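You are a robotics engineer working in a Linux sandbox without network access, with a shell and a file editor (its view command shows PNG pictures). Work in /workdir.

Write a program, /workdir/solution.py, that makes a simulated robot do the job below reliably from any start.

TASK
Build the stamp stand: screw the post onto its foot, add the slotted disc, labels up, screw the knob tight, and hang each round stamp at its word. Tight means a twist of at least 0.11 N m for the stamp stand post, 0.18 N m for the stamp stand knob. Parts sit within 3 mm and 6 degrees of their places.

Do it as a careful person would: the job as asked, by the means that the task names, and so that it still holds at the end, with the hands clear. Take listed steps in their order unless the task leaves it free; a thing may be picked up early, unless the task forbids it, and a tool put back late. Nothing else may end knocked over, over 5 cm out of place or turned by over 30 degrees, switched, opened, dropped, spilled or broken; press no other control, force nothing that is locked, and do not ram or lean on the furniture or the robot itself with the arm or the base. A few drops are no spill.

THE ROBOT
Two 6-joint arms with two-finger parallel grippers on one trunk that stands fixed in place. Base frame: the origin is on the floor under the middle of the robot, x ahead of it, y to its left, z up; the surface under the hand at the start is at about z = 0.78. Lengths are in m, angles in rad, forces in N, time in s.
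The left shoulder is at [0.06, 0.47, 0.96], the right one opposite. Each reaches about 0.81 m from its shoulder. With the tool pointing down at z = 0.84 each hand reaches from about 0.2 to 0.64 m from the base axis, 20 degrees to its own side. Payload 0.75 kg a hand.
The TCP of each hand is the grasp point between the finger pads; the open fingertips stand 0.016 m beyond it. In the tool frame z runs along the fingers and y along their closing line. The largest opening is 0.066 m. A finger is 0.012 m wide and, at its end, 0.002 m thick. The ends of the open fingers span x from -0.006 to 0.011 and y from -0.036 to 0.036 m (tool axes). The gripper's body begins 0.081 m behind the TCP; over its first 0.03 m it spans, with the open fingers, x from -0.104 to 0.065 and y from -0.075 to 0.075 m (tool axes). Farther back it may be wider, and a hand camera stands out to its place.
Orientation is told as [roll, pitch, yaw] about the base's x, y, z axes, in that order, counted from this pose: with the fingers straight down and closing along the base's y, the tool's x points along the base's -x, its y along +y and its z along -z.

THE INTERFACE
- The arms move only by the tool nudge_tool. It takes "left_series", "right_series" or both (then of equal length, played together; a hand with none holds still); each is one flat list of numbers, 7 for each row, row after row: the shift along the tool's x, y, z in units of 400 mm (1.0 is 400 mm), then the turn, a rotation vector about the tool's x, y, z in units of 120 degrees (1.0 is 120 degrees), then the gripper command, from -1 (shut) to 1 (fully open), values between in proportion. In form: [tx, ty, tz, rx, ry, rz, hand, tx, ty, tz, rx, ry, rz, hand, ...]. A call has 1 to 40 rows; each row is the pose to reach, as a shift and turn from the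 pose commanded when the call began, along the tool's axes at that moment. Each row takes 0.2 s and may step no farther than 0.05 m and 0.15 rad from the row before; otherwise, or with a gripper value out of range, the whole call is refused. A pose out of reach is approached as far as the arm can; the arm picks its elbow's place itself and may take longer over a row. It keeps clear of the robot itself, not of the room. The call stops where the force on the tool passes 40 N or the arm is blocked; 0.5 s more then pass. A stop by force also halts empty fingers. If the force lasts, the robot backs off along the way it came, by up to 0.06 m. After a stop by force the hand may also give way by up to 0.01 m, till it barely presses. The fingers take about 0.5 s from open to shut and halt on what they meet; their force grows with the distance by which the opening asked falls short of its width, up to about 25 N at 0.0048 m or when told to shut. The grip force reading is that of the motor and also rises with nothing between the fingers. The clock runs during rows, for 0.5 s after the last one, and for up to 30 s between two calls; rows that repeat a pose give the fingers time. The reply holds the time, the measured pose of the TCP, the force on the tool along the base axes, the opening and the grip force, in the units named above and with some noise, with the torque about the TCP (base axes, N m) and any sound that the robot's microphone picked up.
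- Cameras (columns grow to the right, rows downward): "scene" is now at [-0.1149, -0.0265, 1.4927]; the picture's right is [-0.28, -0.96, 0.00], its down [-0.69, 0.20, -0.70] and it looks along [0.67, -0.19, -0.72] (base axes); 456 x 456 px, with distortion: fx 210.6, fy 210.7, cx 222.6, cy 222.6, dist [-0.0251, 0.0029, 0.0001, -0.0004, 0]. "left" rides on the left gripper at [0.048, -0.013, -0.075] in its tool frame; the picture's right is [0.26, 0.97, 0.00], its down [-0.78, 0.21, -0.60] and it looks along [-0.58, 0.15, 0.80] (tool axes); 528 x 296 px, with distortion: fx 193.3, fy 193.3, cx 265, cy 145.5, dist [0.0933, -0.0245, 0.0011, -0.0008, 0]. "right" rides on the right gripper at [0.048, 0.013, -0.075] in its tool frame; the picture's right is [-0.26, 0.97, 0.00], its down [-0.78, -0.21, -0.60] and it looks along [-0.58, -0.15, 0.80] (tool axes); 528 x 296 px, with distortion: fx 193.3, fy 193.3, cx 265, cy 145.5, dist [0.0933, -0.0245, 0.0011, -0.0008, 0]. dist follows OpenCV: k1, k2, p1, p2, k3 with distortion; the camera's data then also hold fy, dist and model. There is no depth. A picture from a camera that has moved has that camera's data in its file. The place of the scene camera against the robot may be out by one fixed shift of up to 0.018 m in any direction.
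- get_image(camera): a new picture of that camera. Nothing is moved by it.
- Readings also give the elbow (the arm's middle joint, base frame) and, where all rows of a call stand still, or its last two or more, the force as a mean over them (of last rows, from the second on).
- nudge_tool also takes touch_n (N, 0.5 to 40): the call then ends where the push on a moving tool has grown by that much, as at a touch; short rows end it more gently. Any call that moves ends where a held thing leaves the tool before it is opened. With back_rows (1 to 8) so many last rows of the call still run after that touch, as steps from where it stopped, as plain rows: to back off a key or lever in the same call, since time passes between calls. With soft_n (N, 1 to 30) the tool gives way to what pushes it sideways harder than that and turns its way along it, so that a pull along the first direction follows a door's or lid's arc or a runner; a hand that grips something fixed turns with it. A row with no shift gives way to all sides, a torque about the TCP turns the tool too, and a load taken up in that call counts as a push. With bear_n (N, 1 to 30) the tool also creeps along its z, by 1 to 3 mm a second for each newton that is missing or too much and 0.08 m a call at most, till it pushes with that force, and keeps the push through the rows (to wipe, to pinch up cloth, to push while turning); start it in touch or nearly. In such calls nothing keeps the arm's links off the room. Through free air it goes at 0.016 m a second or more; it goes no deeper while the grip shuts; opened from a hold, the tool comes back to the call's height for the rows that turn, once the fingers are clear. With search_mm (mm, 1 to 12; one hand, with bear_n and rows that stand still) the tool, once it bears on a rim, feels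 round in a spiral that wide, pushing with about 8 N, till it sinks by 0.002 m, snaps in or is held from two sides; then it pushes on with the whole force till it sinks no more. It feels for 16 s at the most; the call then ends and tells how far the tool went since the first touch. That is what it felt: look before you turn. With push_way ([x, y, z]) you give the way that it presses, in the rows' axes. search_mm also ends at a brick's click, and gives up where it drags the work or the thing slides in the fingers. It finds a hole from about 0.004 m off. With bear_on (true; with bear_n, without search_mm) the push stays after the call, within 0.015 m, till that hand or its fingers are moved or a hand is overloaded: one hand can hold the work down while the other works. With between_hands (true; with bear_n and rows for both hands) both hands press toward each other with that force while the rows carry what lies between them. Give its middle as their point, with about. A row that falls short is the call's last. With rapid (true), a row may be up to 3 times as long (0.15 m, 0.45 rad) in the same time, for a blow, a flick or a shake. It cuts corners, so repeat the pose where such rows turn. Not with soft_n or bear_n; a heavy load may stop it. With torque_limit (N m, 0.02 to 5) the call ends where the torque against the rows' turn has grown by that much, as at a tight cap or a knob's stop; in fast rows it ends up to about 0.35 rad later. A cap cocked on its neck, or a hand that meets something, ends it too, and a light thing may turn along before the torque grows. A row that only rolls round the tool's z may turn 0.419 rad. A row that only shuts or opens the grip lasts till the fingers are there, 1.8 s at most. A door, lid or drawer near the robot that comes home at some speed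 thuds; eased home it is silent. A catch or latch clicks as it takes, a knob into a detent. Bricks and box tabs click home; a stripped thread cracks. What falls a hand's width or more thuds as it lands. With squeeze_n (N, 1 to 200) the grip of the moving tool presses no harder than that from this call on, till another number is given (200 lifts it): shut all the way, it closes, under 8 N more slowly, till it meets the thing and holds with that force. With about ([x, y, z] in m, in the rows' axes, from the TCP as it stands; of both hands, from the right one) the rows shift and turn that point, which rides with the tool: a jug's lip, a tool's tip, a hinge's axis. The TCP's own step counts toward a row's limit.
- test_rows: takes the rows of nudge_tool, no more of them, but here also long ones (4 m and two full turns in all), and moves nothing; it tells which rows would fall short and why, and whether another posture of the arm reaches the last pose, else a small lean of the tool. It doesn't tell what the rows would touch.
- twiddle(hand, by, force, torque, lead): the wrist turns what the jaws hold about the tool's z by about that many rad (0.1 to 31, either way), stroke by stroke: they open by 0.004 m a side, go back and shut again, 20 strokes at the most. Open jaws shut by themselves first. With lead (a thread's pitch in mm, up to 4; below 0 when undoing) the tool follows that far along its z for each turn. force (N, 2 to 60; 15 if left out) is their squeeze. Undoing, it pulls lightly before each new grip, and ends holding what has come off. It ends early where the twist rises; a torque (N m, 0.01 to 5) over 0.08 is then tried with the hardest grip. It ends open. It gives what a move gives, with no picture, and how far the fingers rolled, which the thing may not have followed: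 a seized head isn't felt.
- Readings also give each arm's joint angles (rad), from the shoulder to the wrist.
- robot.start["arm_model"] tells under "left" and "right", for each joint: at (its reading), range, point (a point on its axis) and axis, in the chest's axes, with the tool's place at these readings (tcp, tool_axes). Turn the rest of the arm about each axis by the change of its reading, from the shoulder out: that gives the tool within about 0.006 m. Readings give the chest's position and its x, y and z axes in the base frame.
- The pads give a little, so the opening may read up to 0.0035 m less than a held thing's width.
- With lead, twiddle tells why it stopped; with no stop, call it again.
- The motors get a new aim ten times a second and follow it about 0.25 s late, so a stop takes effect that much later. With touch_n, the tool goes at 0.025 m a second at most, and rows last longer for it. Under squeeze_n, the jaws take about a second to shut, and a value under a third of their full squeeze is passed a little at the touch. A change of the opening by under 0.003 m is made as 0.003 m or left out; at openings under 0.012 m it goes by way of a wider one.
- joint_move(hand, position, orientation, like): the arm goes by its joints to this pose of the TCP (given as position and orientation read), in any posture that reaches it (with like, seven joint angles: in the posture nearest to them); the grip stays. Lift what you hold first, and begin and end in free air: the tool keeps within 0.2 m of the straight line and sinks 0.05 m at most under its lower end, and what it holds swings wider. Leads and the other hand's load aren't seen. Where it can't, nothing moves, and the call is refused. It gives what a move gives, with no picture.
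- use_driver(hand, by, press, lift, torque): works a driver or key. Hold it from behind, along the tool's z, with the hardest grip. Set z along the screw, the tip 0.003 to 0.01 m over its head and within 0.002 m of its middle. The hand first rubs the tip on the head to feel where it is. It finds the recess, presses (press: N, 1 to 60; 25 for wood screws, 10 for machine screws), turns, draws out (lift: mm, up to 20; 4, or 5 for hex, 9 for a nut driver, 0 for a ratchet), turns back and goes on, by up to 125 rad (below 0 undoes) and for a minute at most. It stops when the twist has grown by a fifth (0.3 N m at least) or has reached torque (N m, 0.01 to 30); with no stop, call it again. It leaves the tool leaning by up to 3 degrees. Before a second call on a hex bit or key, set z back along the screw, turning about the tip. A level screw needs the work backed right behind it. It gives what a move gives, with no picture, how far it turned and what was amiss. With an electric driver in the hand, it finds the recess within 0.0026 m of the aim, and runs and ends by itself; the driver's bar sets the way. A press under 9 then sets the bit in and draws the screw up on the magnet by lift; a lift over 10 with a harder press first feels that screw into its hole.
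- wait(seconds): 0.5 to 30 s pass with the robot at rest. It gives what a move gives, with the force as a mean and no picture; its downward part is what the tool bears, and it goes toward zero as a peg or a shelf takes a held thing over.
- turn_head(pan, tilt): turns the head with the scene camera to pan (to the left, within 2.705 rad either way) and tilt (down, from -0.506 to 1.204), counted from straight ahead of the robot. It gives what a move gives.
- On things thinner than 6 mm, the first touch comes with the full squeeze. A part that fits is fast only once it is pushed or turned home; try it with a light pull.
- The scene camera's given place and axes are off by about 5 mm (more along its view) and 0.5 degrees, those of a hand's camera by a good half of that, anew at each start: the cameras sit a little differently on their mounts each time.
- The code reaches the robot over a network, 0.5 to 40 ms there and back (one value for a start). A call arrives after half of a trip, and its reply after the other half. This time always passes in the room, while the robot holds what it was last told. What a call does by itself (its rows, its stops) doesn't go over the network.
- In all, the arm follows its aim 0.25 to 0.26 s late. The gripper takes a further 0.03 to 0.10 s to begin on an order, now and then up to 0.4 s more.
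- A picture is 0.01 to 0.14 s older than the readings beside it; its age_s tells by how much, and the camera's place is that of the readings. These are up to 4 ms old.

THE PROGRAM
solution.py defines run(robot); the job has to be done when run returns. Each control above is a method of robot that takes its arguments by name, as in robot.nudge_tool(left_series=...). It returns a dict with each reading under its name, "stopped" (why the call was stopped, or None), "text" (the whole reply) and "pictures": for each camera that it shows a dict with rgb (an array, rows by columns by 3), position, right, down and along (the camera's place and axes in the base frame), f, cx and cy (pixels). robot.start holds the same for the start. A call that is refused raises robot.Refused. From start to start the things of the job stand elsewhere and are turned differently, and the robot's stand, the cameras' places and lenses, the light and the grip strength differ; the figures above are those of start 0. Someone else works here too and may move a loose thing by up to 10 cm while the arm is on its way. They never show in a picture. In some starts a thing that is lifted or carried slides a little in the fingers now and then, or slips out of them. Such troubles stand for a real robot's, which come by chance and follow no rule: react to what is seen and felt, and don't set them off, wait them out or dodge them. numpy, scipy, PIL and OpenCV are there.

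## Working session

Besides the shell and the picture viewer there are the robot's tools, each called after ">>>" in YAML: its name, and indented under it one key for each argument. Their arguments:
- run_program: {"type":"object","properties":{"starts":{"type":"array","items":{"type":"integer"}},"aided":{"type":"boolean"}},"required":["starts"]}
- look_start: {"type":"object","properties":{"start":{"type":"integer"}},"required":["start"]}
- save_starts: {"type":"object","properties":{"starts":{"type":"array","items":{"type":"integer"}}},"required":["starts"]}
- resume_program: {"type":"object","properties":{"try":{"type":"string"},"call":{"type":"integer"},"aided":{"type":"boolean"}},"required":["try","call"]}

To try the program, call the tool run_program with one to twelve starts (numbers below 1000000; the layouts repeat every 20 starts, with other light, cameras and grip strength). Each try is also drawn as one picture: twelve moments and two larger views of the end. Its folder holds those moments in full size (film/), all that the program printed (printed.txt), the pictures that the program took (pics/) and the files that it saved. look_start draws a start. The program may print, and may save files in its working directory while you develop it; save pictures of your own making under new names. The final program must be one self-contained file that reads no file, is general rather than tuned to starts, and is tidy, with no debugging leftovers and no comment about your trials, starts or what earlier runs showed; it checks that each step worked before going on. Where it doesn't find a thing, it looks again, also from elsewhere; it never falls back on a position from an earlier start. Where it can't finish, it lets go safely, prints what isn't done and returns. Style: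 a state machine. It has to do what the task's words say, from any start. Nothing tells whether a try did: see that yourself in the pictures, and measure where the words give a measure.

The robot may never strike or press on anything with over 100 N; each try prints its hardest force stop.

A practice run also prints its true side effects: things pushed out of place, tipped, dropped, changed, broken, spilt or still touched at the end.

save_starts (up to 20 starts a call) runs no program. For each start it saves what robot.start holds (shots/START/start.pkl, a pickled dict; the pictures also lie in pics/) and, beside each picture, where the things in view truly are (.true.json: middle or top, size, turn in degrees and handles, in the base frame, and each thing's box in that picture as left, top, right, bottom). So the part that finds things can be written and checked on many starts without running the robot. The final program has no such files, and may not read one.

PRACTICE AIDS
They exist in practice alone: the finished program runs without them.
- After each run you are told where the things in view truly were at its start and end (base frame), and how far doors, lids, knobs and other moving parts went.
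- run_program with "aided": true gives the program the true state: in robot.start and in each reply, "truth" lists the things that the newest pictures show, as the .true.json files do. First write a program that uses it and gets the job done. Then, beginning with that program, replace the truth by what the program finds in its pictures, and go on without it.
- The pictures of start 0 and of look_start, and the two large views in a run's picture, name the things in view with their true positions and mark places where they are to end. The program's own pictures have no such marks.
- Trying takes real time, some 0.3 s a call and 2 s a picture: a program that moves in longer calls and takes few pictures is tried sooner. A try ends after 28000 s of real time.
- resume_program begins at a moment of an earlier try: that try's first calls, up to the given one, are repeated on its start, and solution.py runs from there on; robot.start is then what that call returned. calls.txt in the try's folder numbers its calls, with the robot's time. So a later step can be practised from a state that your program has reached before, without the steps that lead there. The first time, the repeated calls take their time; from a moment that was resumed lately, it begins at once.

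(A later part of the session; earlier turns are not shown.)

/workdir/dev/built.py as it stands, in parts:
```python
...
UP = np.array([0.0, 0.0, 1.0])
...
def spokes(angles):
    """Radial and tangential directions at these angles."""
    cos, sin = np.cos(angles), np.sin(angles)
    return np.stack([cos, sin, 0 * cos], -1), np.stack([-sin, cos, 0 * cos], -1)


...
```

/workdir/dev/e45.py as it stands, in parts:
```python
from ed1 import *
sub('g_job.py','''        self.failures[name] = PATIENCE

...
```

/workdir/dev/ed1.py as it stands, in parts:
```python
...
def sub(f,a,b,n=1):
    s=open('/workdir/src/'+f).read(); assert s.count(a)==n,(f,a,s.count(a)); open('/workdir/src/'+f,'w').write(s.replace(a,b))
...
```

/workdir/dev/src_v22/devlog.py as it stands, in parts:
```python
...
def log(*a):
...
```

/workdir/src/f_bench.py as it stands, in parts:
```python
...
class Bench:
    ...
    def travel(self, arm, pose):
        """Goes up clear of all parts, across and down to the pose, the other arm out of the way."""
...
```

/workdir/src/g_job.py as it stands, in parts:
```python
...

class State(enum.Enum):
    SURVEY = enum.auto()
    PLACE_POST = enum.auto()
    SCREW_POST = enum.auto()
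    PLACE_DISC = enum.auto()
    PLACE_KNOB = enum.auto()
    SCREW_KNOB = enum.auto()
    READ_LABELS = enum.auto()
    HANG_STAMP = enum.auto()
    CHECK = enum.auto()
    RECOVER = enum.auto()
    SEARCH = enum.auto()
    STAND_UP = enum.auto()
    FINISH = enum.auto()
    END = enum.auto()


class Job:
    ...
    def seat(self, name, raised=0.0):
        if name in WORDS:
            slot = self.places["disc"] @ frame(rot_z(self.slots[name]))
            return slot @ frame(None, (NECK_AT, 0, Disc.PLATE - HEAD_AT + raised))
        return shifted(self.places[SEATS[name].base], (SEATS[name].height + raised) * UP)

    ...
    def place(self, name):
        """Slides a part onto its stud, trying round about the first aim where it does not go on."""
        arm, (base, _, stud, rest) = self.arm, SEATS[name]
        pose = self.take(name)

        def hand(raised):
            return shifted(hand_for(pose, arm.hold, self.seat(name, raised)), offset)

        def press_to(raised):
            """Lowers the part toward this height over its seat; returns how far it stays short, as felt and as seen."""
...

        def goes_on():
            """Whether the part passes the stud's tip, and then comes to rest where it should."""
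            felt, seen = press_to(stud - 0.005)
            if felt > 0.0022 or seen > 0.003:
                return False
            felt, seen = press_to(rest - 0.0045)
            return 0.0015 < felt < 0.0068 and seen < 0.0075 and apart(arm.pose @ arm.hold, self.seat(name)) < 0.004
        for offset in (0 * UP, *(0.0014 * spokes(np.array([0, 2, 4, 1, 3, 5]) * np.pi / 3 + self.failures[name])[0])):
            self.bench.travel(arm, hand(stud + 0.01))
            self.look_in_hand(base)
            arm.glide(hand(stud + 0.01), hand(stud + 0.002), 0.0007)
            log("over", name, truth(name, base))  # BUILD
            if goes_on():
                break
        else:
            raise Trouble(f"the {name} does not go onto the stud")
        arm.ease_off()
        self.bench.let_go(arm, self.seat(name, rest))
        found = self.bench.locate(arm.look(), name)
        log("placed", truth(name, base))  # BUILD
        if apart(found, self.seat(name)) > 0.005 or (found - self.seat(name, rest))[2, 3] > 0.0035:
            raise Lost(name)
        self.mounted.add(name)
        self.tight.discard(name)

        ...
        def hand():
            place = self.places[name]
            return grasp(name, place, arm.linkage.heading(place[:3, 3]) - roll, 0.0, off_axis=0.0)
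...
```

```bash
cd /workdir/dev; for r in 232 245 256; do echo == $r; awk '/== PLACE_KNOB/{p=1} /== SCREW_KNOB/{p=0} p' ../runs/029_start$r/dev.txt | grep "short\|over \|glide\|TROUBLE\|take" | cut -c1-200; done; echo == 250;  awk '/== PLACE_POST/{p=1} /== SCREW_POST/{p=0} p' ../runs/029_start250/dev.txt | cut -c1-200
```

```text
== 232
[166 261] take knob inf None
[197 316] glide 0 [0.29 0.61 0.29]
[197 316] over knob knob [366, -199, 931] y59 t0; disc [366, -200, 897] y-92 t0
[199 318] short 3.344 [ 0.25 -0.04  3.7 ] [0.8, 0.5, 5.1] knob [366, -200, 927] y59 t0; disc [366, -200, 897] y-92 t0
[206 326] glide 1 [0.31 0.32 0.21]
[206 326] over knob knob [368, -200, 930] y60 t0; disc [366, -200, 897] y-92 t0
[208 328] short 3.588 [ 0.68 -0.43  3.69] [0.5, 0.2, 9.1] knob [367, -200, 926] y60 t0; disc [366, -200, 897] y-92 t0
[212 332] glide 0 [-0.06  0.35  0.4 ]
[212 332] over knob knob [366, -198, 930] y59 t0; disc [366, -200, 897] y-92 t0
[214 334] short 4.47 [-0.61  1.46  4.4 ] [0.6, 0.2, 6.0] knob [366, -198, 927] y59 t0; disc [366, -200, 897] y-92 t0
[224 346] glide 2 [ 0.29 -0.58  1.28]
[224 346] over knob knob [366, -201, 931] y60 t1; disc [366, -200, 897] y-92 t0
[226 347] short 1.171 [-0.53 -0.68  1.47] [4.1, 0.9, 0.3] knob [366, -201, 924] y60 t0; disc [366, -201, 897] y-92 t0
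[228 349] short 5.305 [-0.92 -0.61  5.97] [-2.0, -3.0, 5.0] knob [366, -201, 924] y60 t0; disc [366, -201, 897] y-92 t0
== 245
[337 527] take knob 0 8.538e-07
[360 560] glide 3 [ 0.77  1.11 -0.49]
[360 560] over knob knob [422, -239, 930] y84 t0; disc [421, -241, 897] y100 t0
[362 562] short 3.498 [0.71 1.05 3.47] [3.8, 3.2, 9.1] knob [422, -240, 927] y84 t0; disc [421, -241, 897] y100 t0
[369 570] glide 1 [-0.22  0.17 -1.2 ]
[369 570] over knob knob [422, -240, 929] y84 t0; disc [421, -241, 897] y100 t0
[371 571] short 3.611 [1.73 0.75 3.54] [3.8, 2.1, 8.3] knob [423, -240, 927] y84 t0; disc [421, -241, 897] y100 t0
[384 588] glide 3 [-0.04 -0.07  0.18]
[384 588] over knob knob [420, -240, 931] y84 t0; disc [421, -241, 897] y100 t0
[386 590] short 2.834 [-0.89  1.08  3.28] [-2.5, -1.9, 0.1] knob [420, -240, 927] y84 t0; disc [421, -241, 897] y100 t0
[393 598] glide 1 [-0.22  0.04  0.27]
[393 598] over knob knob [420, -242, 931] y84 t0; disc [421, -241, 897] y100 t0
[395 600] short 0.1055 [-0.29 -0.63 -0.03] [2.0, 2.6, 0.1] knob [421, -241, 924] y84 t0; disc [421, -241, 897] y100 t0
[397 601] short 3.703 [-0.23 -0.51  3.95] [1.5, 1.5, 7.3] knob [421, -241, 924] y84 t0; disc [421, -241, 897] y100 t0
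== 256
[209 328] take knob 3.055 22
[244 381] glide 0 [ 0.6  -0.    1.78]
[244 381] over knob knob [459, -152, 931] y-130 t0; disc [458, -152, 897] y-49 t0
[246 383] short 3.883 [0.2  0.63 4.11] [0.1, 1.0, 4.4] knob [458, -152, 927] y-130 t0; disc [458, -152, 897] y-49 t0
[259 399] glide 3 [0.44 0.49 0.08]
[259 399] over knob knob [460, -152, 929] y-130 t3; disc [458, -152, 897] y-49 t0
[261 401] short 1.248 [-0.35 -0.62  0.96] [6.3, 4.6, 7.3] knob [457, -153, 924] y-130 t0; disc [458, -152, 897] y-49 t0
[263 402] short 4.784 [-0.27 -0.57  4.87] [6.2, 5.4, 11.0] knob [457, -153, 924] y-130 t0; disc [458, -152, 897] y-49 t0
== 250
[46 72] == PLACE_POST
[46 72] take post 5.347 32
[46 72] shift post left [[ 0.    0.    1.  ]
 [ 0.36 -0.01  0.78]] 0.0198 0
[49 109] locate post sup 0.67/0.72 n 77 d [ 0.4 -0.9 -1.2 -1.1  2.5  0.1] at [455.5  85.5 778.8]
[51 112] locate post sup 0.76/0.81 n 74 d [-0.2  0.2  1.5 -1.2 -0.1 -0. ] at [455.3  85.7 780.3]
[53 114] grip post [-0.4  -0.49  0.67  0.92 -1.17  0.51] post [457, 87, 838] y-72 t0
[56 117] held post sup 0.71/0.81 n 57 d [-1.8  0.8  0.4  8.7  0.9  0. ] at [453.7  87.9 818.8]
[58 121] held post sup 0.58/0.66 n 57 d [-0.2 -0.1  0.6  0.4 -3.6 -0. ] at [362.6  -8.7 827.6]
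[60 125] down 3 2.146
[61 126] down 6 5.098
[65 129] locate post sup 0.72/0.77 n 76 d [-0.6  0.8 -0.3 -0.8 -1.6 -0.1] at [361.5  -6.  779.7]
[68 138] locate post sup 0.86/0.92 n 77 d [-0.9  1.6  0.2 -3.5 -3.9 -0. ] at [362.4  -4.4 779.9]
[70 140] locate post sup 0.88/0.94 n 72 d [ 0.5 -0.1  0.6 -1.6 -4.3 -0. ] at [362.5  -4.8 780.5]
[71 142] grip post [-1.12 -0.22  0.33  0.13  1.03 -0.24] post [363, -5, 838] y-70 t0
[74 145] held post sup 0.85/0.91 n 58 d [-0.1  0.5  0.1  1.1  2.1 -0. ] at [362.6  -4.6 818.3]
[76 150] held post sup 0.85/0.88 n 58 d [ 0.1  0.  -0.5  3.1  3.3 -0. ] at [ 357.3 -236.1  825. ]
[76 150] locate foot sup 0.94/0.94 n 53 d [ 0.9  0.6 -0.1  3.   2.2 -0. ] at [ 357.5 -236.4  779.9]
[78 153] glide 0 [ 0.45 -0.18 -1.31]
[78 153] over post post [358, -237, 873] y-89 t0; foot [358, -237, 797] y121 t0
[80 154] held post sup 0.83/0.86 n 57 d [-1.7 -0.  -0.3  1.5 32.7  0.5] at [ 359.4 -235.5  813.1]
[80 154] locate foot sup 0.95/0.95 n 52 d [ 0.2  0.2 -0.3  1.3  1.1 -0. ] at [ 357.7 -236.2  779.6]
[80 154] short 4.273 [1.72 0.7  4.26] [1.2, 0.0, 4.0] post [360, -236, 872] y-89 t1; foot [358, -237, 797] y121 t0
[82 156] held post sup 0.89/0.92 n 58 d [-0.2 -0.2 -0.4 -1.1  6.4  0.1] at [ 360.4 -236.8  824.1]
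[82 156] locate foot sup 0.99/0.99 n 52 d [-0.1 -0.7  0.2  0.3 -0.2  0. ] at [ 357.7 -236.9  779.7]
[87 163] glide 1 [ 0.7  -0.32  0.43]
[87 163] over post post [359, -238, 876] y-90 t1; foot [358, -237, 797] y121 t0
[89 165] held post sup 0.89/0.90 n 58 d [-1.7 -0.3 -0.4 -1.6 31.3  0.1] at [ 359.8 -237.   812.4]
[89 165] locate foot sup 0.97/0.97 n 51 d [-0.2  0.5 -0.2 -1.1 -1.  -0. ] at [ 357.5 -236.4  779.5]
[89 165] short 3.755 [ 2.27 -0.59  3.52] [1.3, -0.3, 3.2] post [360, -237, 872] y-89 t0; foot [358, -237, 797] y121 t0
[91 167] held post sup 0.91/0.93 n 59 d [-0.1  0.1  0.3  0.3 -3.7 -0. ] at [ 355.9 -235.9  823.8]
[91 167] locate foot sup 0.94/0.94 n 53 d [-0.  -0.1  0.1 -1.   3.4 -0.1] at [ 357.5 -236.4  779.7]
[96 173] glide 1 [ 0.15 -0.2   0.71]
[96 173] over post post [356, -236, 876] y-89 t1; foot [358, -237, 797] y121 t0
[98 175] held post sup 0.89/0.91 n 60 d [-1.3 -0.2 -0.1 -2.4 22.4  0. ] at [ 356.7 -235.1  812.5]
[98 175] locate foot sup 0.93/0.93 n 49 d [ 0.2  0.4 -0.1  0.2  1.4  0. ] at [ 357.7 -236.   779.6]
[98 175] short 3.707 [-0.93  0.96  3.64] [-2.0, -1.6, 1.7] post [356, -236, 872] y-89 t0; foot [358, -237, 797] y121 t0
[100 177] held post sup 0.91/0.93 n 60 d [ 0.   0.   0.2 -0.6 -3.2 -0. ] at [ 356.  -238.5  824.1]
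[100 177] locate foot sup 0.96/0.97 n 51 d [-0.4 -0.5  0.3 -0.9  0.1 -0. ] at [ 357.3 -236.6  779.8]
[105 184] glide 1 [-0.12  0.02 -0.66]
[105 184] over post post [355, -239, 875] y-90 t1; foot [358, -237, 797] y121 t0
[107 185] held post sup 0.89/0.90 n 60 d [-2.   0.  -0.1  2.5 34.2  0.2] at [ 356.6 -237.9  812.3]
[107 185] locate foot sup 0.96/0.96 n 50 d [ 0.3  0.2 -0.1 -1.1  0.6 -0. ] at [ 357.6 -236.4  779.7]
[107 185] short 3.345 [-1.03 -1.57  3.33] [1.0, 0.7, 6.5] post [357, -238, 872] y-90 t0; foot [358, -237, 797] y121 t0
[109 187] held post sup 0.88/0.90 n 60 d [-0.1  0.2  0.7 -0.7 -8.6 -0. ] at [ 358.  -234.9  823.3]
[109 187] locate foot sup 0.95/0.95 n 53 d [-0.2  0.5 -0.2  0.4 -0.  -0. ] at [ 357.4 -235.9  779.5]
[111 190] glide 0 [ 0.17  0.52 -0.06]
[111 190] over post post [358, -235, 875] y-89 t1; foot [358, -237, 797] y121 t0
[113 192] held post sup 0.84/0.85 n 60 d [-2.4 -0.1  0.6 -4.2 25.1  0.1] at [ 358.5 -234.7  813.5]
[113 192] locate foot sup 0.93/0.93 n 52 d [ 0.4 -0.4 -0.1 -0.8  1.9 -0. ] at [ 357.8 -236.3  779.4]
[113 192] short 4.114 [0.68 1.62 4.84] [2.5, 2.5, 5.6] post [359, -234, 872] y-90 t1; foot [358, -237, 797] y121 t0
[115 193] held post sup 0.94/0.95 n 60 d [-0.3  0.1  0.4 -0.1 -1.3 -0. ] at [ 356.5 -234.6  824.4]
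[115 193] locate foot sup 0.93/0.93 n 53 d [ 0.3  0.4  0.2  1.   2.6 -0. ] at [ 358.  -235.9  779.5]
[123 204] glide 2 [0.16 0.06 0.07]
[123 204] over post post [357, -236, 874] y-89 t0; foot [358, -237, 797] y121 t0
[125 205] held post sup 0.84/0.86 n 60 d [ 0.4 -0.3 -0.1 -4.1 -2.7  0. ] at [ 357.6 -236.6  808.6]
[125 205] locate foot sup 0.95/0.95 n 49 d [-0.5 -0.5 -0.2 -3.2 -0.8 -0. ] at [ 357.6 -236.4  779.3]
[125 205] short -0.05184 [-0.04 -0.14  0.04] [1.5, 0.4, -0.7] post [357, -237, 867] y-90 t0; foot [358, -237, 797] y121 t0
[127 207] held post sup 0.91/0.93 n 60 d [-0.9  0.1 -0.2  1.6 16.5 -0. ] at [ 358.  -236.2  806.7]
[127 207] locate foot sup 0.92/0.92 n 49 d [ 0.3  0.2  0.1 -2.4  0.8 -0. ] at [ 357.8 -236.2  779.4]
[127 207] short 4.878 [ 0.11 -0.01  4.5 ] [-2.7, -2.5, 8.1] post [358, -237, 865] y-90 t0; foot [358, -237, 797] y121 t0
[131 211] locate post sup 0.83/0.88 n 77 d [-0.2  0.  -0.4 -1.5  5.1 -0. ] at [ 357.7 -236.3  806.3]
[131 211] placed post [358, -237, 865] y-90 t0; foot [358, -237, 797] y121 t0
```

```bash
cd /workdir/dev; cat > m35.py <<'EOF'
import numpy as np
rng=np.random.default_rng(0)
G=np.mgrid[-8:9,-8:9].reshape(2,-1).T*.25
def ring(m,last):
    a=[0,2,4,1,3,5][len(m)-1]*np.pi/3; return 1.4*np.array([np.cos(a),np.sin(a)])
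def bayes(s0,s1,g):
    def f(m,last):
        o=np.exp(-(G**2).sum(1)/s0**2)
        for x in m: o=o*(1-.9*np.exp(-((G-x)**2).sum(1)/s1**2))
        return G[o.argmax()]-g*np.clip(m[-1]-last,-2,2)
    return f
def sim(f,sb,sp,sr,R,N=4000):
    n=[]
    for _ in range(N):
        b=rng.normal(0,sb,2); p=rng.normal(0,sp,2); off=np.zeros(2); m=[]
        for k in range(7):
            x=off+p+rng.normal(0,sr,2)
            if np.linalg.norm(x-b)<R: break
            m.append(x+rng.normal(0,.35,2))
            if k<6: off=f(m,off)
        else: k=7
        n.append(k)
    n=np.array(n); return '%.2f %.2f %.3f'%((n==0).mean(),n[n>0].mean(),(n==7).mean())
for par in((.4,.35,.4,1.15),(.4,.1,.55,1.15),(.7,.5,.5,1.0),(1.0,.4,.4,1.0)):
    print(par,'ring',sim(ring,*par),*['| %s %s'%(a,sim(bayes(*a),*par)) for a in((1.3,1.4,.5),(1.3,1.4,.3),(1.0,1.2,.3),(1.3,1.0,.3),(1.6,1.4,.3))])
EOF
python3 m35.py
```

```text
(0.4, 0.35, 0.4, 1.15) ring 0.78 2.83 0.009 | (1.3, 1.4, 0.5) 0.77 1.48 0.001 | (1.3, 1.4, 0.3) 0.77 1.43 0.002 | (1.0, 1.2, 0.3) 0.77 1.36 0.001 | (1.3, 1.0, 0.3) 0.78 1.34 0.000 | (1.6, 1.4, 0.3) 0.77 1.38 0.002
(0.4, 0.1, 0.55, 1.15) ring 0.75 3.00 0.025 | (1.3, 1.4, 0.5) 0.75 1.76 0.003 | (1.3, 1.4, 0.3) 0.76 1.59 0.003 | (1.0, 1.2, 0.3) 0.75 1.48 0.001 | (1.3, 1.0, 0.3) 0.75 1.48 0.001 | (1.6, 1.4, 0.3) 0.75 1.78 0.007
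(0.7, 0.5, 0.5, 1.0) ring 0.40 3.90 0.137 | (1.3, 1.4, 0.5) 0.40 2.74 0.065 | (1.3, 1.4, 0.3) 0.40 2.66 0.062 | (1.0, 1.2, 0.3) 0.39 2.77 0.071 | (1.3, 1.0, 0.3) 0.40 2.78 0.074 | (1.6, 1.4, 0.3) 0.40 2.76 0.069
(1.0, 0.4, 0.4, 1.0) ring 0.31 4.03 0.178 | (1.3, 1.4, 0.5) 0.31 3.59 0.164 | (1.3, 1.4, 0.3) 0.31 3.81 0.190 | (1.0, 1.2, 0.3) 0.31 3.97 0.211 | (1.3, 1.0, 0.3) 0.32 3.86 0.202 | (1.6, 1.4, 0.3) 0.32 3.68 0.176
```

```bash
cd /workdir/dev; cp -r ../src src_v23; cat > e47.py <<'EOF'
from ed1 import *
sub('g_job.py','''        for offset in (0 * UP, *(0.0014 * spokes(np.array([0, 2, 4, 1, 3, 5]) * np.pi / 3 + self.failures[name])[0])):
            self.bench.travel(arm, hand(stud + 0.01))
''','''
        offset, misses = 0 * UP, []
        for _ in range(7):
            self.bench.travel(arm, hand(stud + 0.01))
''')
sub('g_job.py','''            if goes_on():
                break
        else:
''','''            if goes_on():
                break
            misses.append((arm.pose @ arm.hold - self.seat(name))[:3, 3] * [1, 1, 0])
            offset = next_aim(misses, offset)
            log("next aim", offset * 1000)  # BUILD
        else:
''')
sub('g_job.py','''class State(enum.Enum):
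''','''def next_aim(misses, last_aim):
    """Where a stud most likely is, as a part has missed it at these shifts; allows for the hand's last drift."""
    shifts = np.mgrid[-8:9, -8:9, :1].reshape(3, -1).T * 0.00025
    odds = np.exp(-(shifts ** 2).sum(1) / 0.0013 ** 2)
    for miss in misses:
        odds *= 1 - 0.9 * np.exp(-((shifts - miss) ** 2).sum(1) / 0.0012 ** 2)
    return shifts[odds.argmax()] - 0.4 * np.clip(misses[-1] - last_aim, -0.002, 0.002)


class State(enum.Enum):
''')
sub('g_job.py','Slides a part onto its stud, trying round about the first aim where it does not go on.','Slides a part onto its stud, with a better aim each time that it does not go on.')
EOF
python3 e47.py; python3 build.py; python3 names.py; cat harness.py; cat inject.py | head -50
```

```text
2210 lines; longest 120
undefined set()
unused ['_']
unknown attrs set()
"dev only: records replies, saves the job's state at each step, resumes"
import sys,pickle,os,time,traceback; sys.path.insert(0,'/workdir/src')
import numpy as np
np.set_printoptions(precision=2,suppress=True,linewidth=200)
class Rec:
    def __init__(s,robot,n=0):
        s._r=robot; s.start=robot.start; s.Refused=robot.Refused; s.n=n; s.f=open('log.pkl','wb'); pickle.dump((n,'start',{},robot.start),s.f); s.t=0; s.truth={}
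    def __getattr__(s,name):
        if name.startswith('_'): raise AttributeError(name)
        def call(**k):
            r=getattr(s._r,name)(**k); s.n+=1; s.t=r.get('time_s',s.t)
            for t in r.get('truth') or []: s.truth[t['name']]=t
            pickle.dump((s.n,name,k,r),s.f); s.f.flush()
            return r
        return call
    def __reduce__(s): return (int,(0,))
def readlog(run):
    out=[]
    with open(f'/workdir/runs/{run}/log.pkl','rb') as f:
        while True:
            try: out.append(pickle.load(f))
            except EOFError: return out
def save(job,tag):
    v=job.bench.first_views; job.bench.first_views=[]
    pickle.dump(job,open(f'state_{job.robot.n:04d}_{tag}.pkl','wb')); job.bench.first_views=v
def load(path,robot=None):
    job=pickle.load(open(path,'rb')); job.robot=robot
    job.bench.__dict__.setdefault("missed",{})
    job.bench.__dict__.setdefault("first_views",[]); job.__dict__.setdefault("neighbours_seen",False)
    for a in job.arms: a.robot=robot; a.__dict__.setdefault('width',0.); a.__dict__.setdefault('first_hold',a.hold)
    return job
def first_views(job,run):
    from b_vision import View
    import copy
    A={a.side:a for a in job.arms}; keep={s:a.reply for s,a in A.items()}; held={s:a.held for s,a in A.items()}; V=[]
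    for a in job.arms: a.held=None
    end=sorted(int(x.split('_')[1]) for x in os.listdir(f'/workdir/runs/{run}') if x.startswith('state_'))[1]
    for n,name,k,r in readlog(run)[1:]:
        if n>end: break
        if 'left_position' in r:
            for a in job.arms: a.read(r)
        if name=='get_image': V.append(View(r['pictures'][k['camera']],A[k['camera']]))
    for s,a in A.items(): a.read(keep[s]); a.held=held[s]
    job.bench.first_views=V
def resume(robot,run,n,origin=None):
    import devlog,glob
    robot=Rec(robot,n); devlog.STATE.update(f=open('dev.txt','w'),robot=robot)
    job=load(glob.glob(f'/workdir/runs/{run}/state_{n:04d}_*.pkl')[0],robot); first_views(job,origin or run)
    return robot,job
def tr(robot,*names):
    return '; '.join('%s %s y%s t%s'%(n,t['centre'],t['yaw'],t['tilt']) for n in names for k,t in robot.truth.items() if n in k)
"dev only: exercises the recovery by wrong beliefs and by dropping parts"
import sys; sys.path.insert(0,'/workdir/dev')
from harness import *
import devlog,g_job
from g_job import *
def wrong(job,names,rng,main):
    here=job.places[main][:2,3]; others=[(m,r) for n,p in job.places.items() if n not in names for m,r in [footprint(n,p)]]
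    for k in range(400):
        a=rng.uniform(0,7); d=rng.uniform(.03,.1)*np.array([np.cos(a),np.sin(a)]); xy=here+d
        rad=max(SHAPES[n].radius for n in names)
        if all(np.linalg.norm(xy-m)>r+rad+.012 for m,r in others) and .24<xy[0]<job.room.back-rad+.01 and (main!='foot' or np.linalg.norm(xy-[.06,-.47])<.53):
            for n in names: job.places[n]=shifted(job.places[n],np.r_[d,0])
            devlog.log('WRONG',main,d*1000); return
def beliefs(plan,seed):
    "plan: list of (state name, part); 'stamp' is whichever is gripped next"
    rng=np.random.default_rng(seed); plan=list(plan); cp=g_job.checkpoint
    def hook(job):
        for s,n in plan:
            if s==job.state.name:
                plan.remove((s,n))
                if n=='stand': wrong(job,['foot',*job.mounted],rng,'foot')
                elif n=='stamp':
                    w=sorted(job.loose_stamps(),key=job.distance)[0]; wrong(job,[w],rng,w)
                elif n: wrong(job,[n],rng,n)
                break
        cp(job)
    g_job.checkpoint=hook
def drops(names,share=.3):
    names=list(names); move=Arm.move
    def new(arm,*poses,**k):
        key='stamp' if arm.held in WORDS else arm.held
        if len(poses)==3 and key and names and key==names[0].strip('-'):
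            if names.pop(0)[0]!='-':
                move(arm,poses[0],blend(poses[0],poses[1],share)); devlog.log('DROP',arm.held); arm.release(); arm.set_opening(0.0); poses=poses[1:]
        return move(arm,*poses,**k)
    Arm.move=new
def go(robot):
    robot=Rec(robot); devlog.STATE.update(f=open('dev.txt','w'),robot=robot)
    job=Job(robot)
    try: job.run()
    except Exception: print(traceback.format_exc()[-900:])
```

>>> run_program:
  starts: [232,245,250,256,225,223]
  aided: true

```text
start 232: the program ran to its end; ended at 852 s after 525 calls; force stops 0; side effects: none; picture: runs/030_start232/film.png
truly, at the start (base frame, m): stamp stand foot middle [0.366, -0.201, 0.797], turned 107.0 degrees; slotted disc middle [0.363, -0.493, 0.79], turned -138.0 degrees; void stamp middle [0.401, -0.077, 0.814], turned 22.0 degrees; rush stamp middle [0.388, -0.323, 0.814], turned -73.0 degrees; due stamp middle [0.43, 0.07, 0.814], turned -51.0 degrees; posted stamp middle [0.284, -0.326, 0.814], turned -89.0 degrees; sent stamp middle [0.42, -0.023, 0.814], turned -84.0 degrees; copy stamp middle [0.454, -0.34, 0.814], turned -102.0 degrees; audit stamp middle [0.303, 0.082, 0.814], turned -27.0 degrees; draft stamp middle [0.329, -0.323, 0.814], turned -84.0 degrees; final stamp middle [0.251, -0.033, 0.814], turned -99.0 degrees; credit stamp middle [0.3, -0.024, 0.814], turned 13.0 degrees; stamp stand post middle [0.358, -0.019, 0.838], turned -91.0 degrees; stamp stand knob middle [0.43, 0.193, 0.789], turned -11.0 degrees; seal embosser lever middle [0.609, 0.01, 0.899], turned to -0.0 degrees (shut 0.0, open 50.0); rubber stamp middle [0.54, -0.34, 0.817], turned -90.0 degrees
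truly, at the end (base frame, m): stamp stand foot middle [0.366, -0.201, 0.797], turned 108.0 degrees; slotted disc middle [0.366, -0.201, 0.897], turned -96.0 degrees; void stamp middle [0.3, -0.194, 0.876], turned 96.0 degrees; rush stamp middle [0.308, -0.234, 0.876], turned -174.0 degrees; due stamp middle [0.34, -0.262, 0.876], turned -145.0 degrees; posted stamp middle [0.379, -0.267, 0.876], turned 166.0 degrees; sent stamp middle [0.416, -0.245, 0.876], turned 17.0 degrees; copy stamp middle [0.432, -0.209, 0.876], turned 169.0 degrees; audit stamp middle [0.424, -0.169, 0.876], turned -128.0 degrees; draft stamp middle [0.394, -0.14, 0.876], turned -68.0 degrees; final stamp middle [0.353, -0.136, 0.876], turned -132.0 degrees; credit stamp middle [0.317, -0.157, 0.876], turned 48.0 degrees; stamp stand post middle [0.366, -0.201, 0.86], turned -103.0 degrees; stamp stand knob middle [0.366, -0.201, 0.916], turned 46.0 degrees; blunt pencil middle [0.522, -0.503, 0.784], turned -92.0 degrees; postal scale tare key middle [0.502, 0.505, 0.81], slid to -0.0 (shut 0.0, open 0.002)
truly, parts that move: seal embosser lever turns from 0 (shut) to 50 (open) degrees: -0 at the start, -0 to -0 on the way, -0 at the end; badge slot punch lever turns from 0 (shut) to 50 (open) degrees: -0 at the start, -0 to -0 on the way, -0 at the end; postal scale tare key slides from 0 (shut) to 2 (open) mm: -0 at the start, -0 to -0 on the way, -0 at the end
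The stamp stand is built.

start 245: the program ran to its end; ended at 909 s after 554 calls; force stops 0; side effects: none; picture: runs/030_start245/film.png
truly, at the start (base frame, m): stamp stand foot middle [0.421, -0.241, 0.797], turned -1.0 degrees; slotted disc middle [0.409, -0.58, 0.79], turned 38.0 degrees; void stamp middle [0.518, -0.182, 0.814], turned -55.0 degrees; rush stamp middle [0.515, -0.273, 0.814], turned -75.0 degrees; due stamp middle [0.415, 0.035, 0.814], turned -86.0 degrees; posted stamp middle [0.314, -0.3, 0.814], turned -73.0 degrees; sent stamp middle [0.408, -0.11, 0.814], turned -177.0 degrees; copy stamp middle [0.512, -0.356, 0.814], turned -85.0 degrees; audit stamp middle [0.306, -0.06, 0.814], turned -138.0 degrees; draft stamp middle [0.399, -0.38, 0.814], turned -87.0 degrees; final stamp middle [0.317, -0.194, 0.814], turned 87.0 degrees; credit stamp middle [0.417, -0.058, 0.814], turned 170.0 degrees; stamp stand post middle [0.517, 0.068, 0.838], turned -94.0 degrees; stamp stand knob middle [0.307, 0.05, 0.789], turned 116.0 degrees; postal scale tare key middle [0.552, 0.455, 0.81], slid to -0.0 (shut 0.0, open 0.002); postal scale middle [0.63, 0.51, 0.799], turned -90.0 degrees
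truly, at the end (base frame, m): stamp stand foot middle [0.42, -0.242, 0.797], turned -1.0 degrees; slotted disc middle [0.421, -0.242, 0.897], turned 97.0 degrees; void stamp middle [0.487, -0.234, 0.876], turned -168.0 degrees; rush stamp middle [0.47, -0.197, 0.876], turned 163.0 degrees; due stamp middle [0.435, -0.177, 0.876], turned -129.0 degrees; posted stamp middle [0.392, -0.181, 0.876], turned -6.0 degrees; sent stamp middle [0.363, -0.209, 0.876], turned -48.0 degrees; copy stamp middle [0.355, -0.25, 0.876], turned 58.0 degrees; audit stamp middle [0.373, -0.287, 0.876], turned 103.0 degrees; draft stamp middle [0.409, -0.308, 0.876], turned 178.0 degrees; final stamp middle [0.451, -0.302, 0.876], turned -116.0 degrees; credit stamp middle [0.48, -0.273, 0.876], turned 161.0 degrees; stamp stand post middle [0.42, -0.242, 0.86], turned -114.0 degrees; stamp stand knob middle [0.42, -0.242, 0.916], turned 65.0 degrees; postal scale tare key middle [0.552, 0.455, 0.81], slid to -0.0 (shut 0.0, open 0.002); blunt pencil middle [0.572, -0.553, 0.784], turned -92.0 degrees
truly, parts that move: postal scale tare key slides from 0 (shut) to 2 (open) mm: -0 at the start, -0 to -0 on the way, -0 at the end; seal embosser lever turns from 0 (shut) to 50 (open) degrees: -0 at the start, -0 to -0 on the way, -0 at the end; badge slot punch lever turns from 0 (shut) to 50 (open) degrees: -0 at the start, -0 to -0 on the way, -0 at the end
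The stamp stand is built.

start 250: the program ran to its end; ended at 832 s after 527 calls; force stops 0; side effects: none; picture: runs/030_start250/film.png
truly, at the start (base frame, m): stamp stand foot middle [0.358, -0.237, 0.797], turned 121.0 degrees; slotted disc middle [0.348, -0.519, 0.79], turned 48.0 degrees; void stamp middle [0.343, -0.079, 0.814], turned -139.0 degrees; rush stamp middle [0.379, -0.35, 0.814], turned -100.0 degrees; due stamp middle [0.437, -0.028, 0.814], turned -98.0 degrees; posted stamp middle [0.271, -0.353, 0.814], turned 117.0 degrees; sent stamp middle [0.466, -0.143, 0.814], turned -79.0 degrees; copy stamp middle [0.467, -0.322, 0.814], turned -102.0 degrees; audit stamp middle [0.287, -0.005, 0.814], turned -103.0 degrees; draft stamp middle [0.25, -0.267, 0.814], turned -89.0 degrees; final stamp middle [0.27, -0.066, 0.814], turned 137.0 degrees; credit stamp middle [0.401, -0.081, 0.814], turned -1.0 degrees; stamp stand post middle [0.457, 0.087, 0.838], turned -72.0 degrees; stamp stand knob middle [0.321, 0.093, 0.789], turned -108.0 degrees; rubber stamp middle [0.54, -0.39, 0.817], turned -90.0 degrees; rubber stamp middle [0.54, -0.31, 0.817], turned -94.0 degrees
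truly, at the end (base frame, m): stamp stand foot middle [0.357, -0.237, 0.797], turned 122.0 degrees; slotted disc middle [0.358, -0.237, 0.897], turned 92.0 degrees; void stamp middle [0.425, -0.235, 0.876], turned 154.0 degrees; rush stamp middle [0.411, -0.194, 0.876], turned -158.0 degrees; due stamp middle [0.377, -0.173, 0.876], turned -134.0 degrees; posted stamp middle [0.335, -0.174, 0.876], turned 163.0 degrees; sent stamp middle [0.303, -0.199, 0.876], turned 137.0 degrees; copy stamp middle [0.29, -0.239, 0.876], turned -107.0 degrees; audit stamp middle [0.306, -0.278, 0.876], turned 126.0 degrees; draft stamp middle [0.34, -0.301, 0.876], turned -11.0 degrees; final stamp middle [0.381, -0.298, 0.876], turned 87.0 degrees; credit stamp middle [0.413, -0.273, 0.876], turned -126.0 degrees; stamp stand post middle [0.357, -0.237, 0.86], turned -89.0 degrees; stamp stand knob middle [0.357, -0.237, 0.916], turned -121.0 degrees; postal scale tare key middle [0.502, 0.455, 0.81], slid to -0.0 (shut 0.0, open 0.002); blunt pencil middle [0.522, -0.553, 0.784], turned -92.0 degrees
truly, parts that move: seal embosser lever turns from 0 (shut) to 50 (open) degrees: -0 at the start, -0 to -0 on the way, -0 at the end; badge slot punch lever turns from 0 (shut) to 50 (open) degrees: -0 at the start, -0 to -0 on the way, -0 at the end; postal scale tare key slides from 0 (shut) to 2 (open) mm: -0 at the start, -0 to -0 on the way, -0 at the end
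The stamp stand is built.

start 256: the program ran to its end; ended at 914 s after 581 calls; force stops 0; side effects: none; picture: runs/030_start256/film.png
truly, at the start (base frame, m): stamp stand foot middle [0.458, -0.152, 0.797], turned 163.0 degrees; slotted disc middle [0.449, -0.476, 0.79], turned -88.0 degrees; void stamp middle [0.314, -0.146, 0.814], turned -125.0 degrees; rush stamp middle [0.433, -0.318, 0.814], turned -102.0 degrees; due stamp middle [0.454, 0.096, 0.814], turned -138.0 degrees; posted stamp middle [0.318, -0.318, 0.814], turned -93.0 degrees; sent stamp middle [0.488, -0.024, 0.814], turned -118.0 degrees; copy stamp middle [0.519, -0.265, 0.814], turned -85.0 degrees; audit stamp middle [0.302, -0.034, 0.814], turned -65.0 degrees; draft stamp middle [0.336, -0.221, 0.814], turned 53.0 degrees; final stamp middle [0.405, -0.035, 0.814], turned 158.0 degrees; credit stamp middle [0.385, 0.023, 0.814], turned 155.0 degrees; stamp stand post middle [0.443, 0.146, 0.838], turned -77.0 degrees; stamp stand knob middle [0.301, 0.132, 0.789], turned -113.0 degrees; seal embosser lever middle [0.659, 0.01, 0.899], turned to -0.0 degrees (shut 0.0, open 50.0); ink pad middle [0.635, 0.19, 0.788], turned -90.0 degrees
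truly, at the end (base frame, m): stamp stand foot middle [0.457, -0.153, 0.797], turned 164.0 degrees; slotted disc middle [0.458, -0.153, 0.897], turned -54.0 degrees; void stamp middle [0.403, -0.191, 0.876], turned 33.0 degrees; rush stamp middle [0.437, -0.216, 0.876], turned 165.0 degrees; due stamp middle [0.478, -0.216, 0.876], turned 168.0 degrees; posted stamp middle [0.511, -0.193, 0.876], turned 164.0 degrees; sent stamp middle [0.524, -0.152, 0.876], turned -55.0 degrees; copy stamp middle [0.513, -0.112, 0.876], turned -115.0 degrees; audit stamp middle [0.479, -0.09, 0.876], turned -123.0 degrees; draft stamp middle [0.438, -0.089, 0.876], turned 72.0 degrees; final stamp middle [0.404, -0.113, 0.876], turned 152.0 degrees; credit stamp middle [0.391, -0.151, 0.876], turned -143.0 degrees; stamp stand post middle [0.457, -0.153, 0.86], turned -137.0 degrees; stamp stand knob middle [0.457, -0.153, 0.916], turned -142.0 degrees; postal scale tare key middle [0.552, 0.505, 0.81], slid to -0.0 (shut 0.0, open 0.002); blunt pencil middle [0.572, -0.503, 0.784], turned -92.0 degrees
truly, parts that move: seal embosser lever turns from 0 (shut) to 50 (open) degrees: -0 at the start, -0 to -0 on the way, -0 at the end; postal scale tare key slides from 0 (shut) to 2 (open) mm: -0 at the start, -0 to -0 on the way, -0 at the end; badge slot punch lever turns from 0 (shut) to 50 (open) degrees: -0 at the start, -0 to -0 on the way, -0 at the end
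The stamp stand is built.

start 225: the program ran to its end; ended at 885 s after 564 calls; force stops 0; side effects: none; picture: runs/030_start225/film.png
truly, at the start (base frame, m): stamp stand foot middle [0.421, -0.241, 0.797], turned -1.0 degrees; slotted disc middle [0.409, -0.58, 0.79], turned 38.0 degrees; void stamp middle [0.518, -0.182, 0.814], turned -55.0 degrees; rush stamp middle [0.515, -0.273, 0.814], turned -75.0 degrees; due stamp middle [0.415, 0.035, 0.814], turned -86.0 degrees; posted stamp middle [0.314, -0.3, 0.814], turned -73.0 degrees; sent stamp middle [0.408, -0.11, 0.814], turned -177.0 degrees; copy stamp middle [0.512, -0.356, 0.814], turned -85.0 degrees; audit stamp middle [0.306, -0.06, 0.814], turned -138.0 degrees; draft stamp middle [0.399, -0.38, 0.814], turned -87.0 degrees; final stamp middle [0.317, -0.194, 0.814], turned 87.0 degrees; credit stamp middle [0.417, -0.058, 0.814], turned 170.0 degrees; stamp stand post middle [0.517, 0.068, 0.838], turned -94.0 degrees; stamp stand knob middle [0.307, 0.05, 0.789], turned 116.0 degrees; seal embosser lever middle [0.659, -0.04, 0.899], turned to -0.0 degrees (shut 0.0, open 50.0); rubber stamp middle [0.59, -0.31, 0.817], turned -94.0 degrees
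truly, at the end (base frame, m): stamp stand foot middle [0.421, -0.241, 0.797], turned -1.0 degrees; slotted disc middle [0.42, -0.241, 0.897], turned 95.0 degrees; void stamp middle [0.486, -0.237, 0.876], turned -133.0 degrees; rush stamp middle [0.471, -0.197, 0.876], turned -125.0 degrees; due stamp middle [0.437, -0.176, 0.876], turned -133.0 degrees; posted stamp middle [0.395, -0.179, 0.876], turned -6.0 degrees; sent stamp middle [0.364, -0.206, 0.876], turned -48.0 degrees; copy stamp middle [0.354, -0.246, 0.876], turned -76.0 degrees; audit stamp middle [0.369, -0.284, 0.876], turned -42.0 degrees; draft stamp middle [0.406, -0.306, 0.876], turned 164.0 degrees; final stamp middle [0.446, -0.304, 0.876], turned -117.0 degrees; credit stamp middle [0.476, -0.276, 0.876], turned 159.0 degrees; stamp stand post middle [0.421, -0.241, 0.86], turned -117.0 degrees; stamp stand knob middle [0.421, -0.241, 0.916], turned 70.0 degrees; postal scale tare key middle [0.552, 0.455, 0.81], slid to -0.0 (shut 0.0, open 0.002); blunt pencil middle [0.572, -0.553, 0.784], turned -92.0 degrees
truly, parts that move: seal embosser lever turns from 0 (shut) to 50 (open) degrees: -0 at the start, -0 to -0 on the way, -0 at the end; badge slot punch lever turns from 0 (shut) to 50 (open) degrees: -0 at the start, -0 to -0 on the way, -0 at the end; postal scale tare key slides from 0 (shut) to 2 (open) mm: -0 at the start, -0 to -0 on the way, -0 at the end
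The stamp stand is built.

start 223: the program ran to its end; ended at 846 s after 536 calls; force stops 0; side effects: none; picture: runs/030_start223/film.png
truly, at the start (base frame, m): stamp stand foot middle [0.364, -0.153, 0.797], turned -111.0 degrees; slotted disc middle [0.362, -0.456, 0.79], turned -32.0 degrees; void stamp middle [0.321, -0.046, 0.814], turned 98.0 degrees; rush stamp middle [0.395, -0.305, 0.814], turned -90.0 degrees; due stamp middle [0.454, 0.002, 0.814], turned -121.0 degrees; posted stamp middle [0.277, -0.304, 0.814], turned -86.0 degrees; sent stamp middle [0.375, -0.02, 0.814], turned 177.0 degrees; copy stamp middle [0.46, -0.274, 0.814], turned -72.0 degrees; audit stamp middle [0.251, -0.086, 0.814], turned -79.0 degrees; draft stamp middle [0.258, -0.218, 0.814], turned 177.0 degrees; final stamp middle [0.294, 0.051, 0.814], turned 0.0 degrees; credit stamp middle [0.42, 0.069, 0.814], turned -118.0 degrees; stamp stand post middle [0.373, 0.102, 0.838], turned -99.0 degrees; stamp stand knob middle [0.414, 0.213, 0.789], turned 122.0 degrees; seal embosser lever middle [0.609, 0.01, 0.899], turned to -0.0 degrees (shut 0.0, open 50.0); seal embosser middle [0.595, 0.01, 0.824], turned -90.0 degrees
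truly, at the end (base frame, m): stamp stand foot middle [0.363, -0.153, 0.797], turned -111.0 degrees; slotted disc middle [0.363, -0.153, 0.897], turned 9.0 degrees; void stamp middle [0.373, -0.219, 0.876], turned -72.0 degrees; rush stamp middle [0.41, -0.2, 0.876], turned -154.0 degrees; due stamp middle [0.429, -0.163, 0.876], turned -132.0 degrees; posted stamp middle [0.423, -0.124, 0.876], turned -125.0 degrees; sent stamp middle [0.394, -0.093, 0.876], turned 171.0 degrees; copy stamp middle [0.352, -0.088, 0.876], turned -135.0 degrees; audit stamp middle [0.317, -0.106, 0.876], turned 3.0 degrees; draft stamp middle [0.298, -0.143, 0.876], turned 134.0 degrees; final stamp middle [0.304, -0.184, 0.876], turned -106.0 degrees; credit stamp middle [0.334, -0.213, 0.876], turned 141.0 degrees; stamp stand post middle [0.363, -0.153, 0.86], turned -138.0 degrees; stamp stand knob middle [0.363, -0.153, 0.916], turned -173.0 degrees; blunt pencil middle [0.522, -0.503, 0.784], turned -92.0 degrees; postal scale tare key middle [0.502, 0.505, 0.81], slid to -0.0 (shut 0.0, open 0.002)
truly, parts that move: seal embosser lever turns from 0 (shut) to 50 (open) degrees: -0 at the start, -0 to -0 on the way, -0 at the end; badge slot punch lever turns from 0 (shut) to 50 (open) degrees: -0 at the start, -0 to -0 on the way, -0 at the end; postal scale tare key slides from 0 (shut) to 2 (open) mm: -0 at the start, -0 to -0 on the way, -0 at the end
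The stamp stand is built.
```

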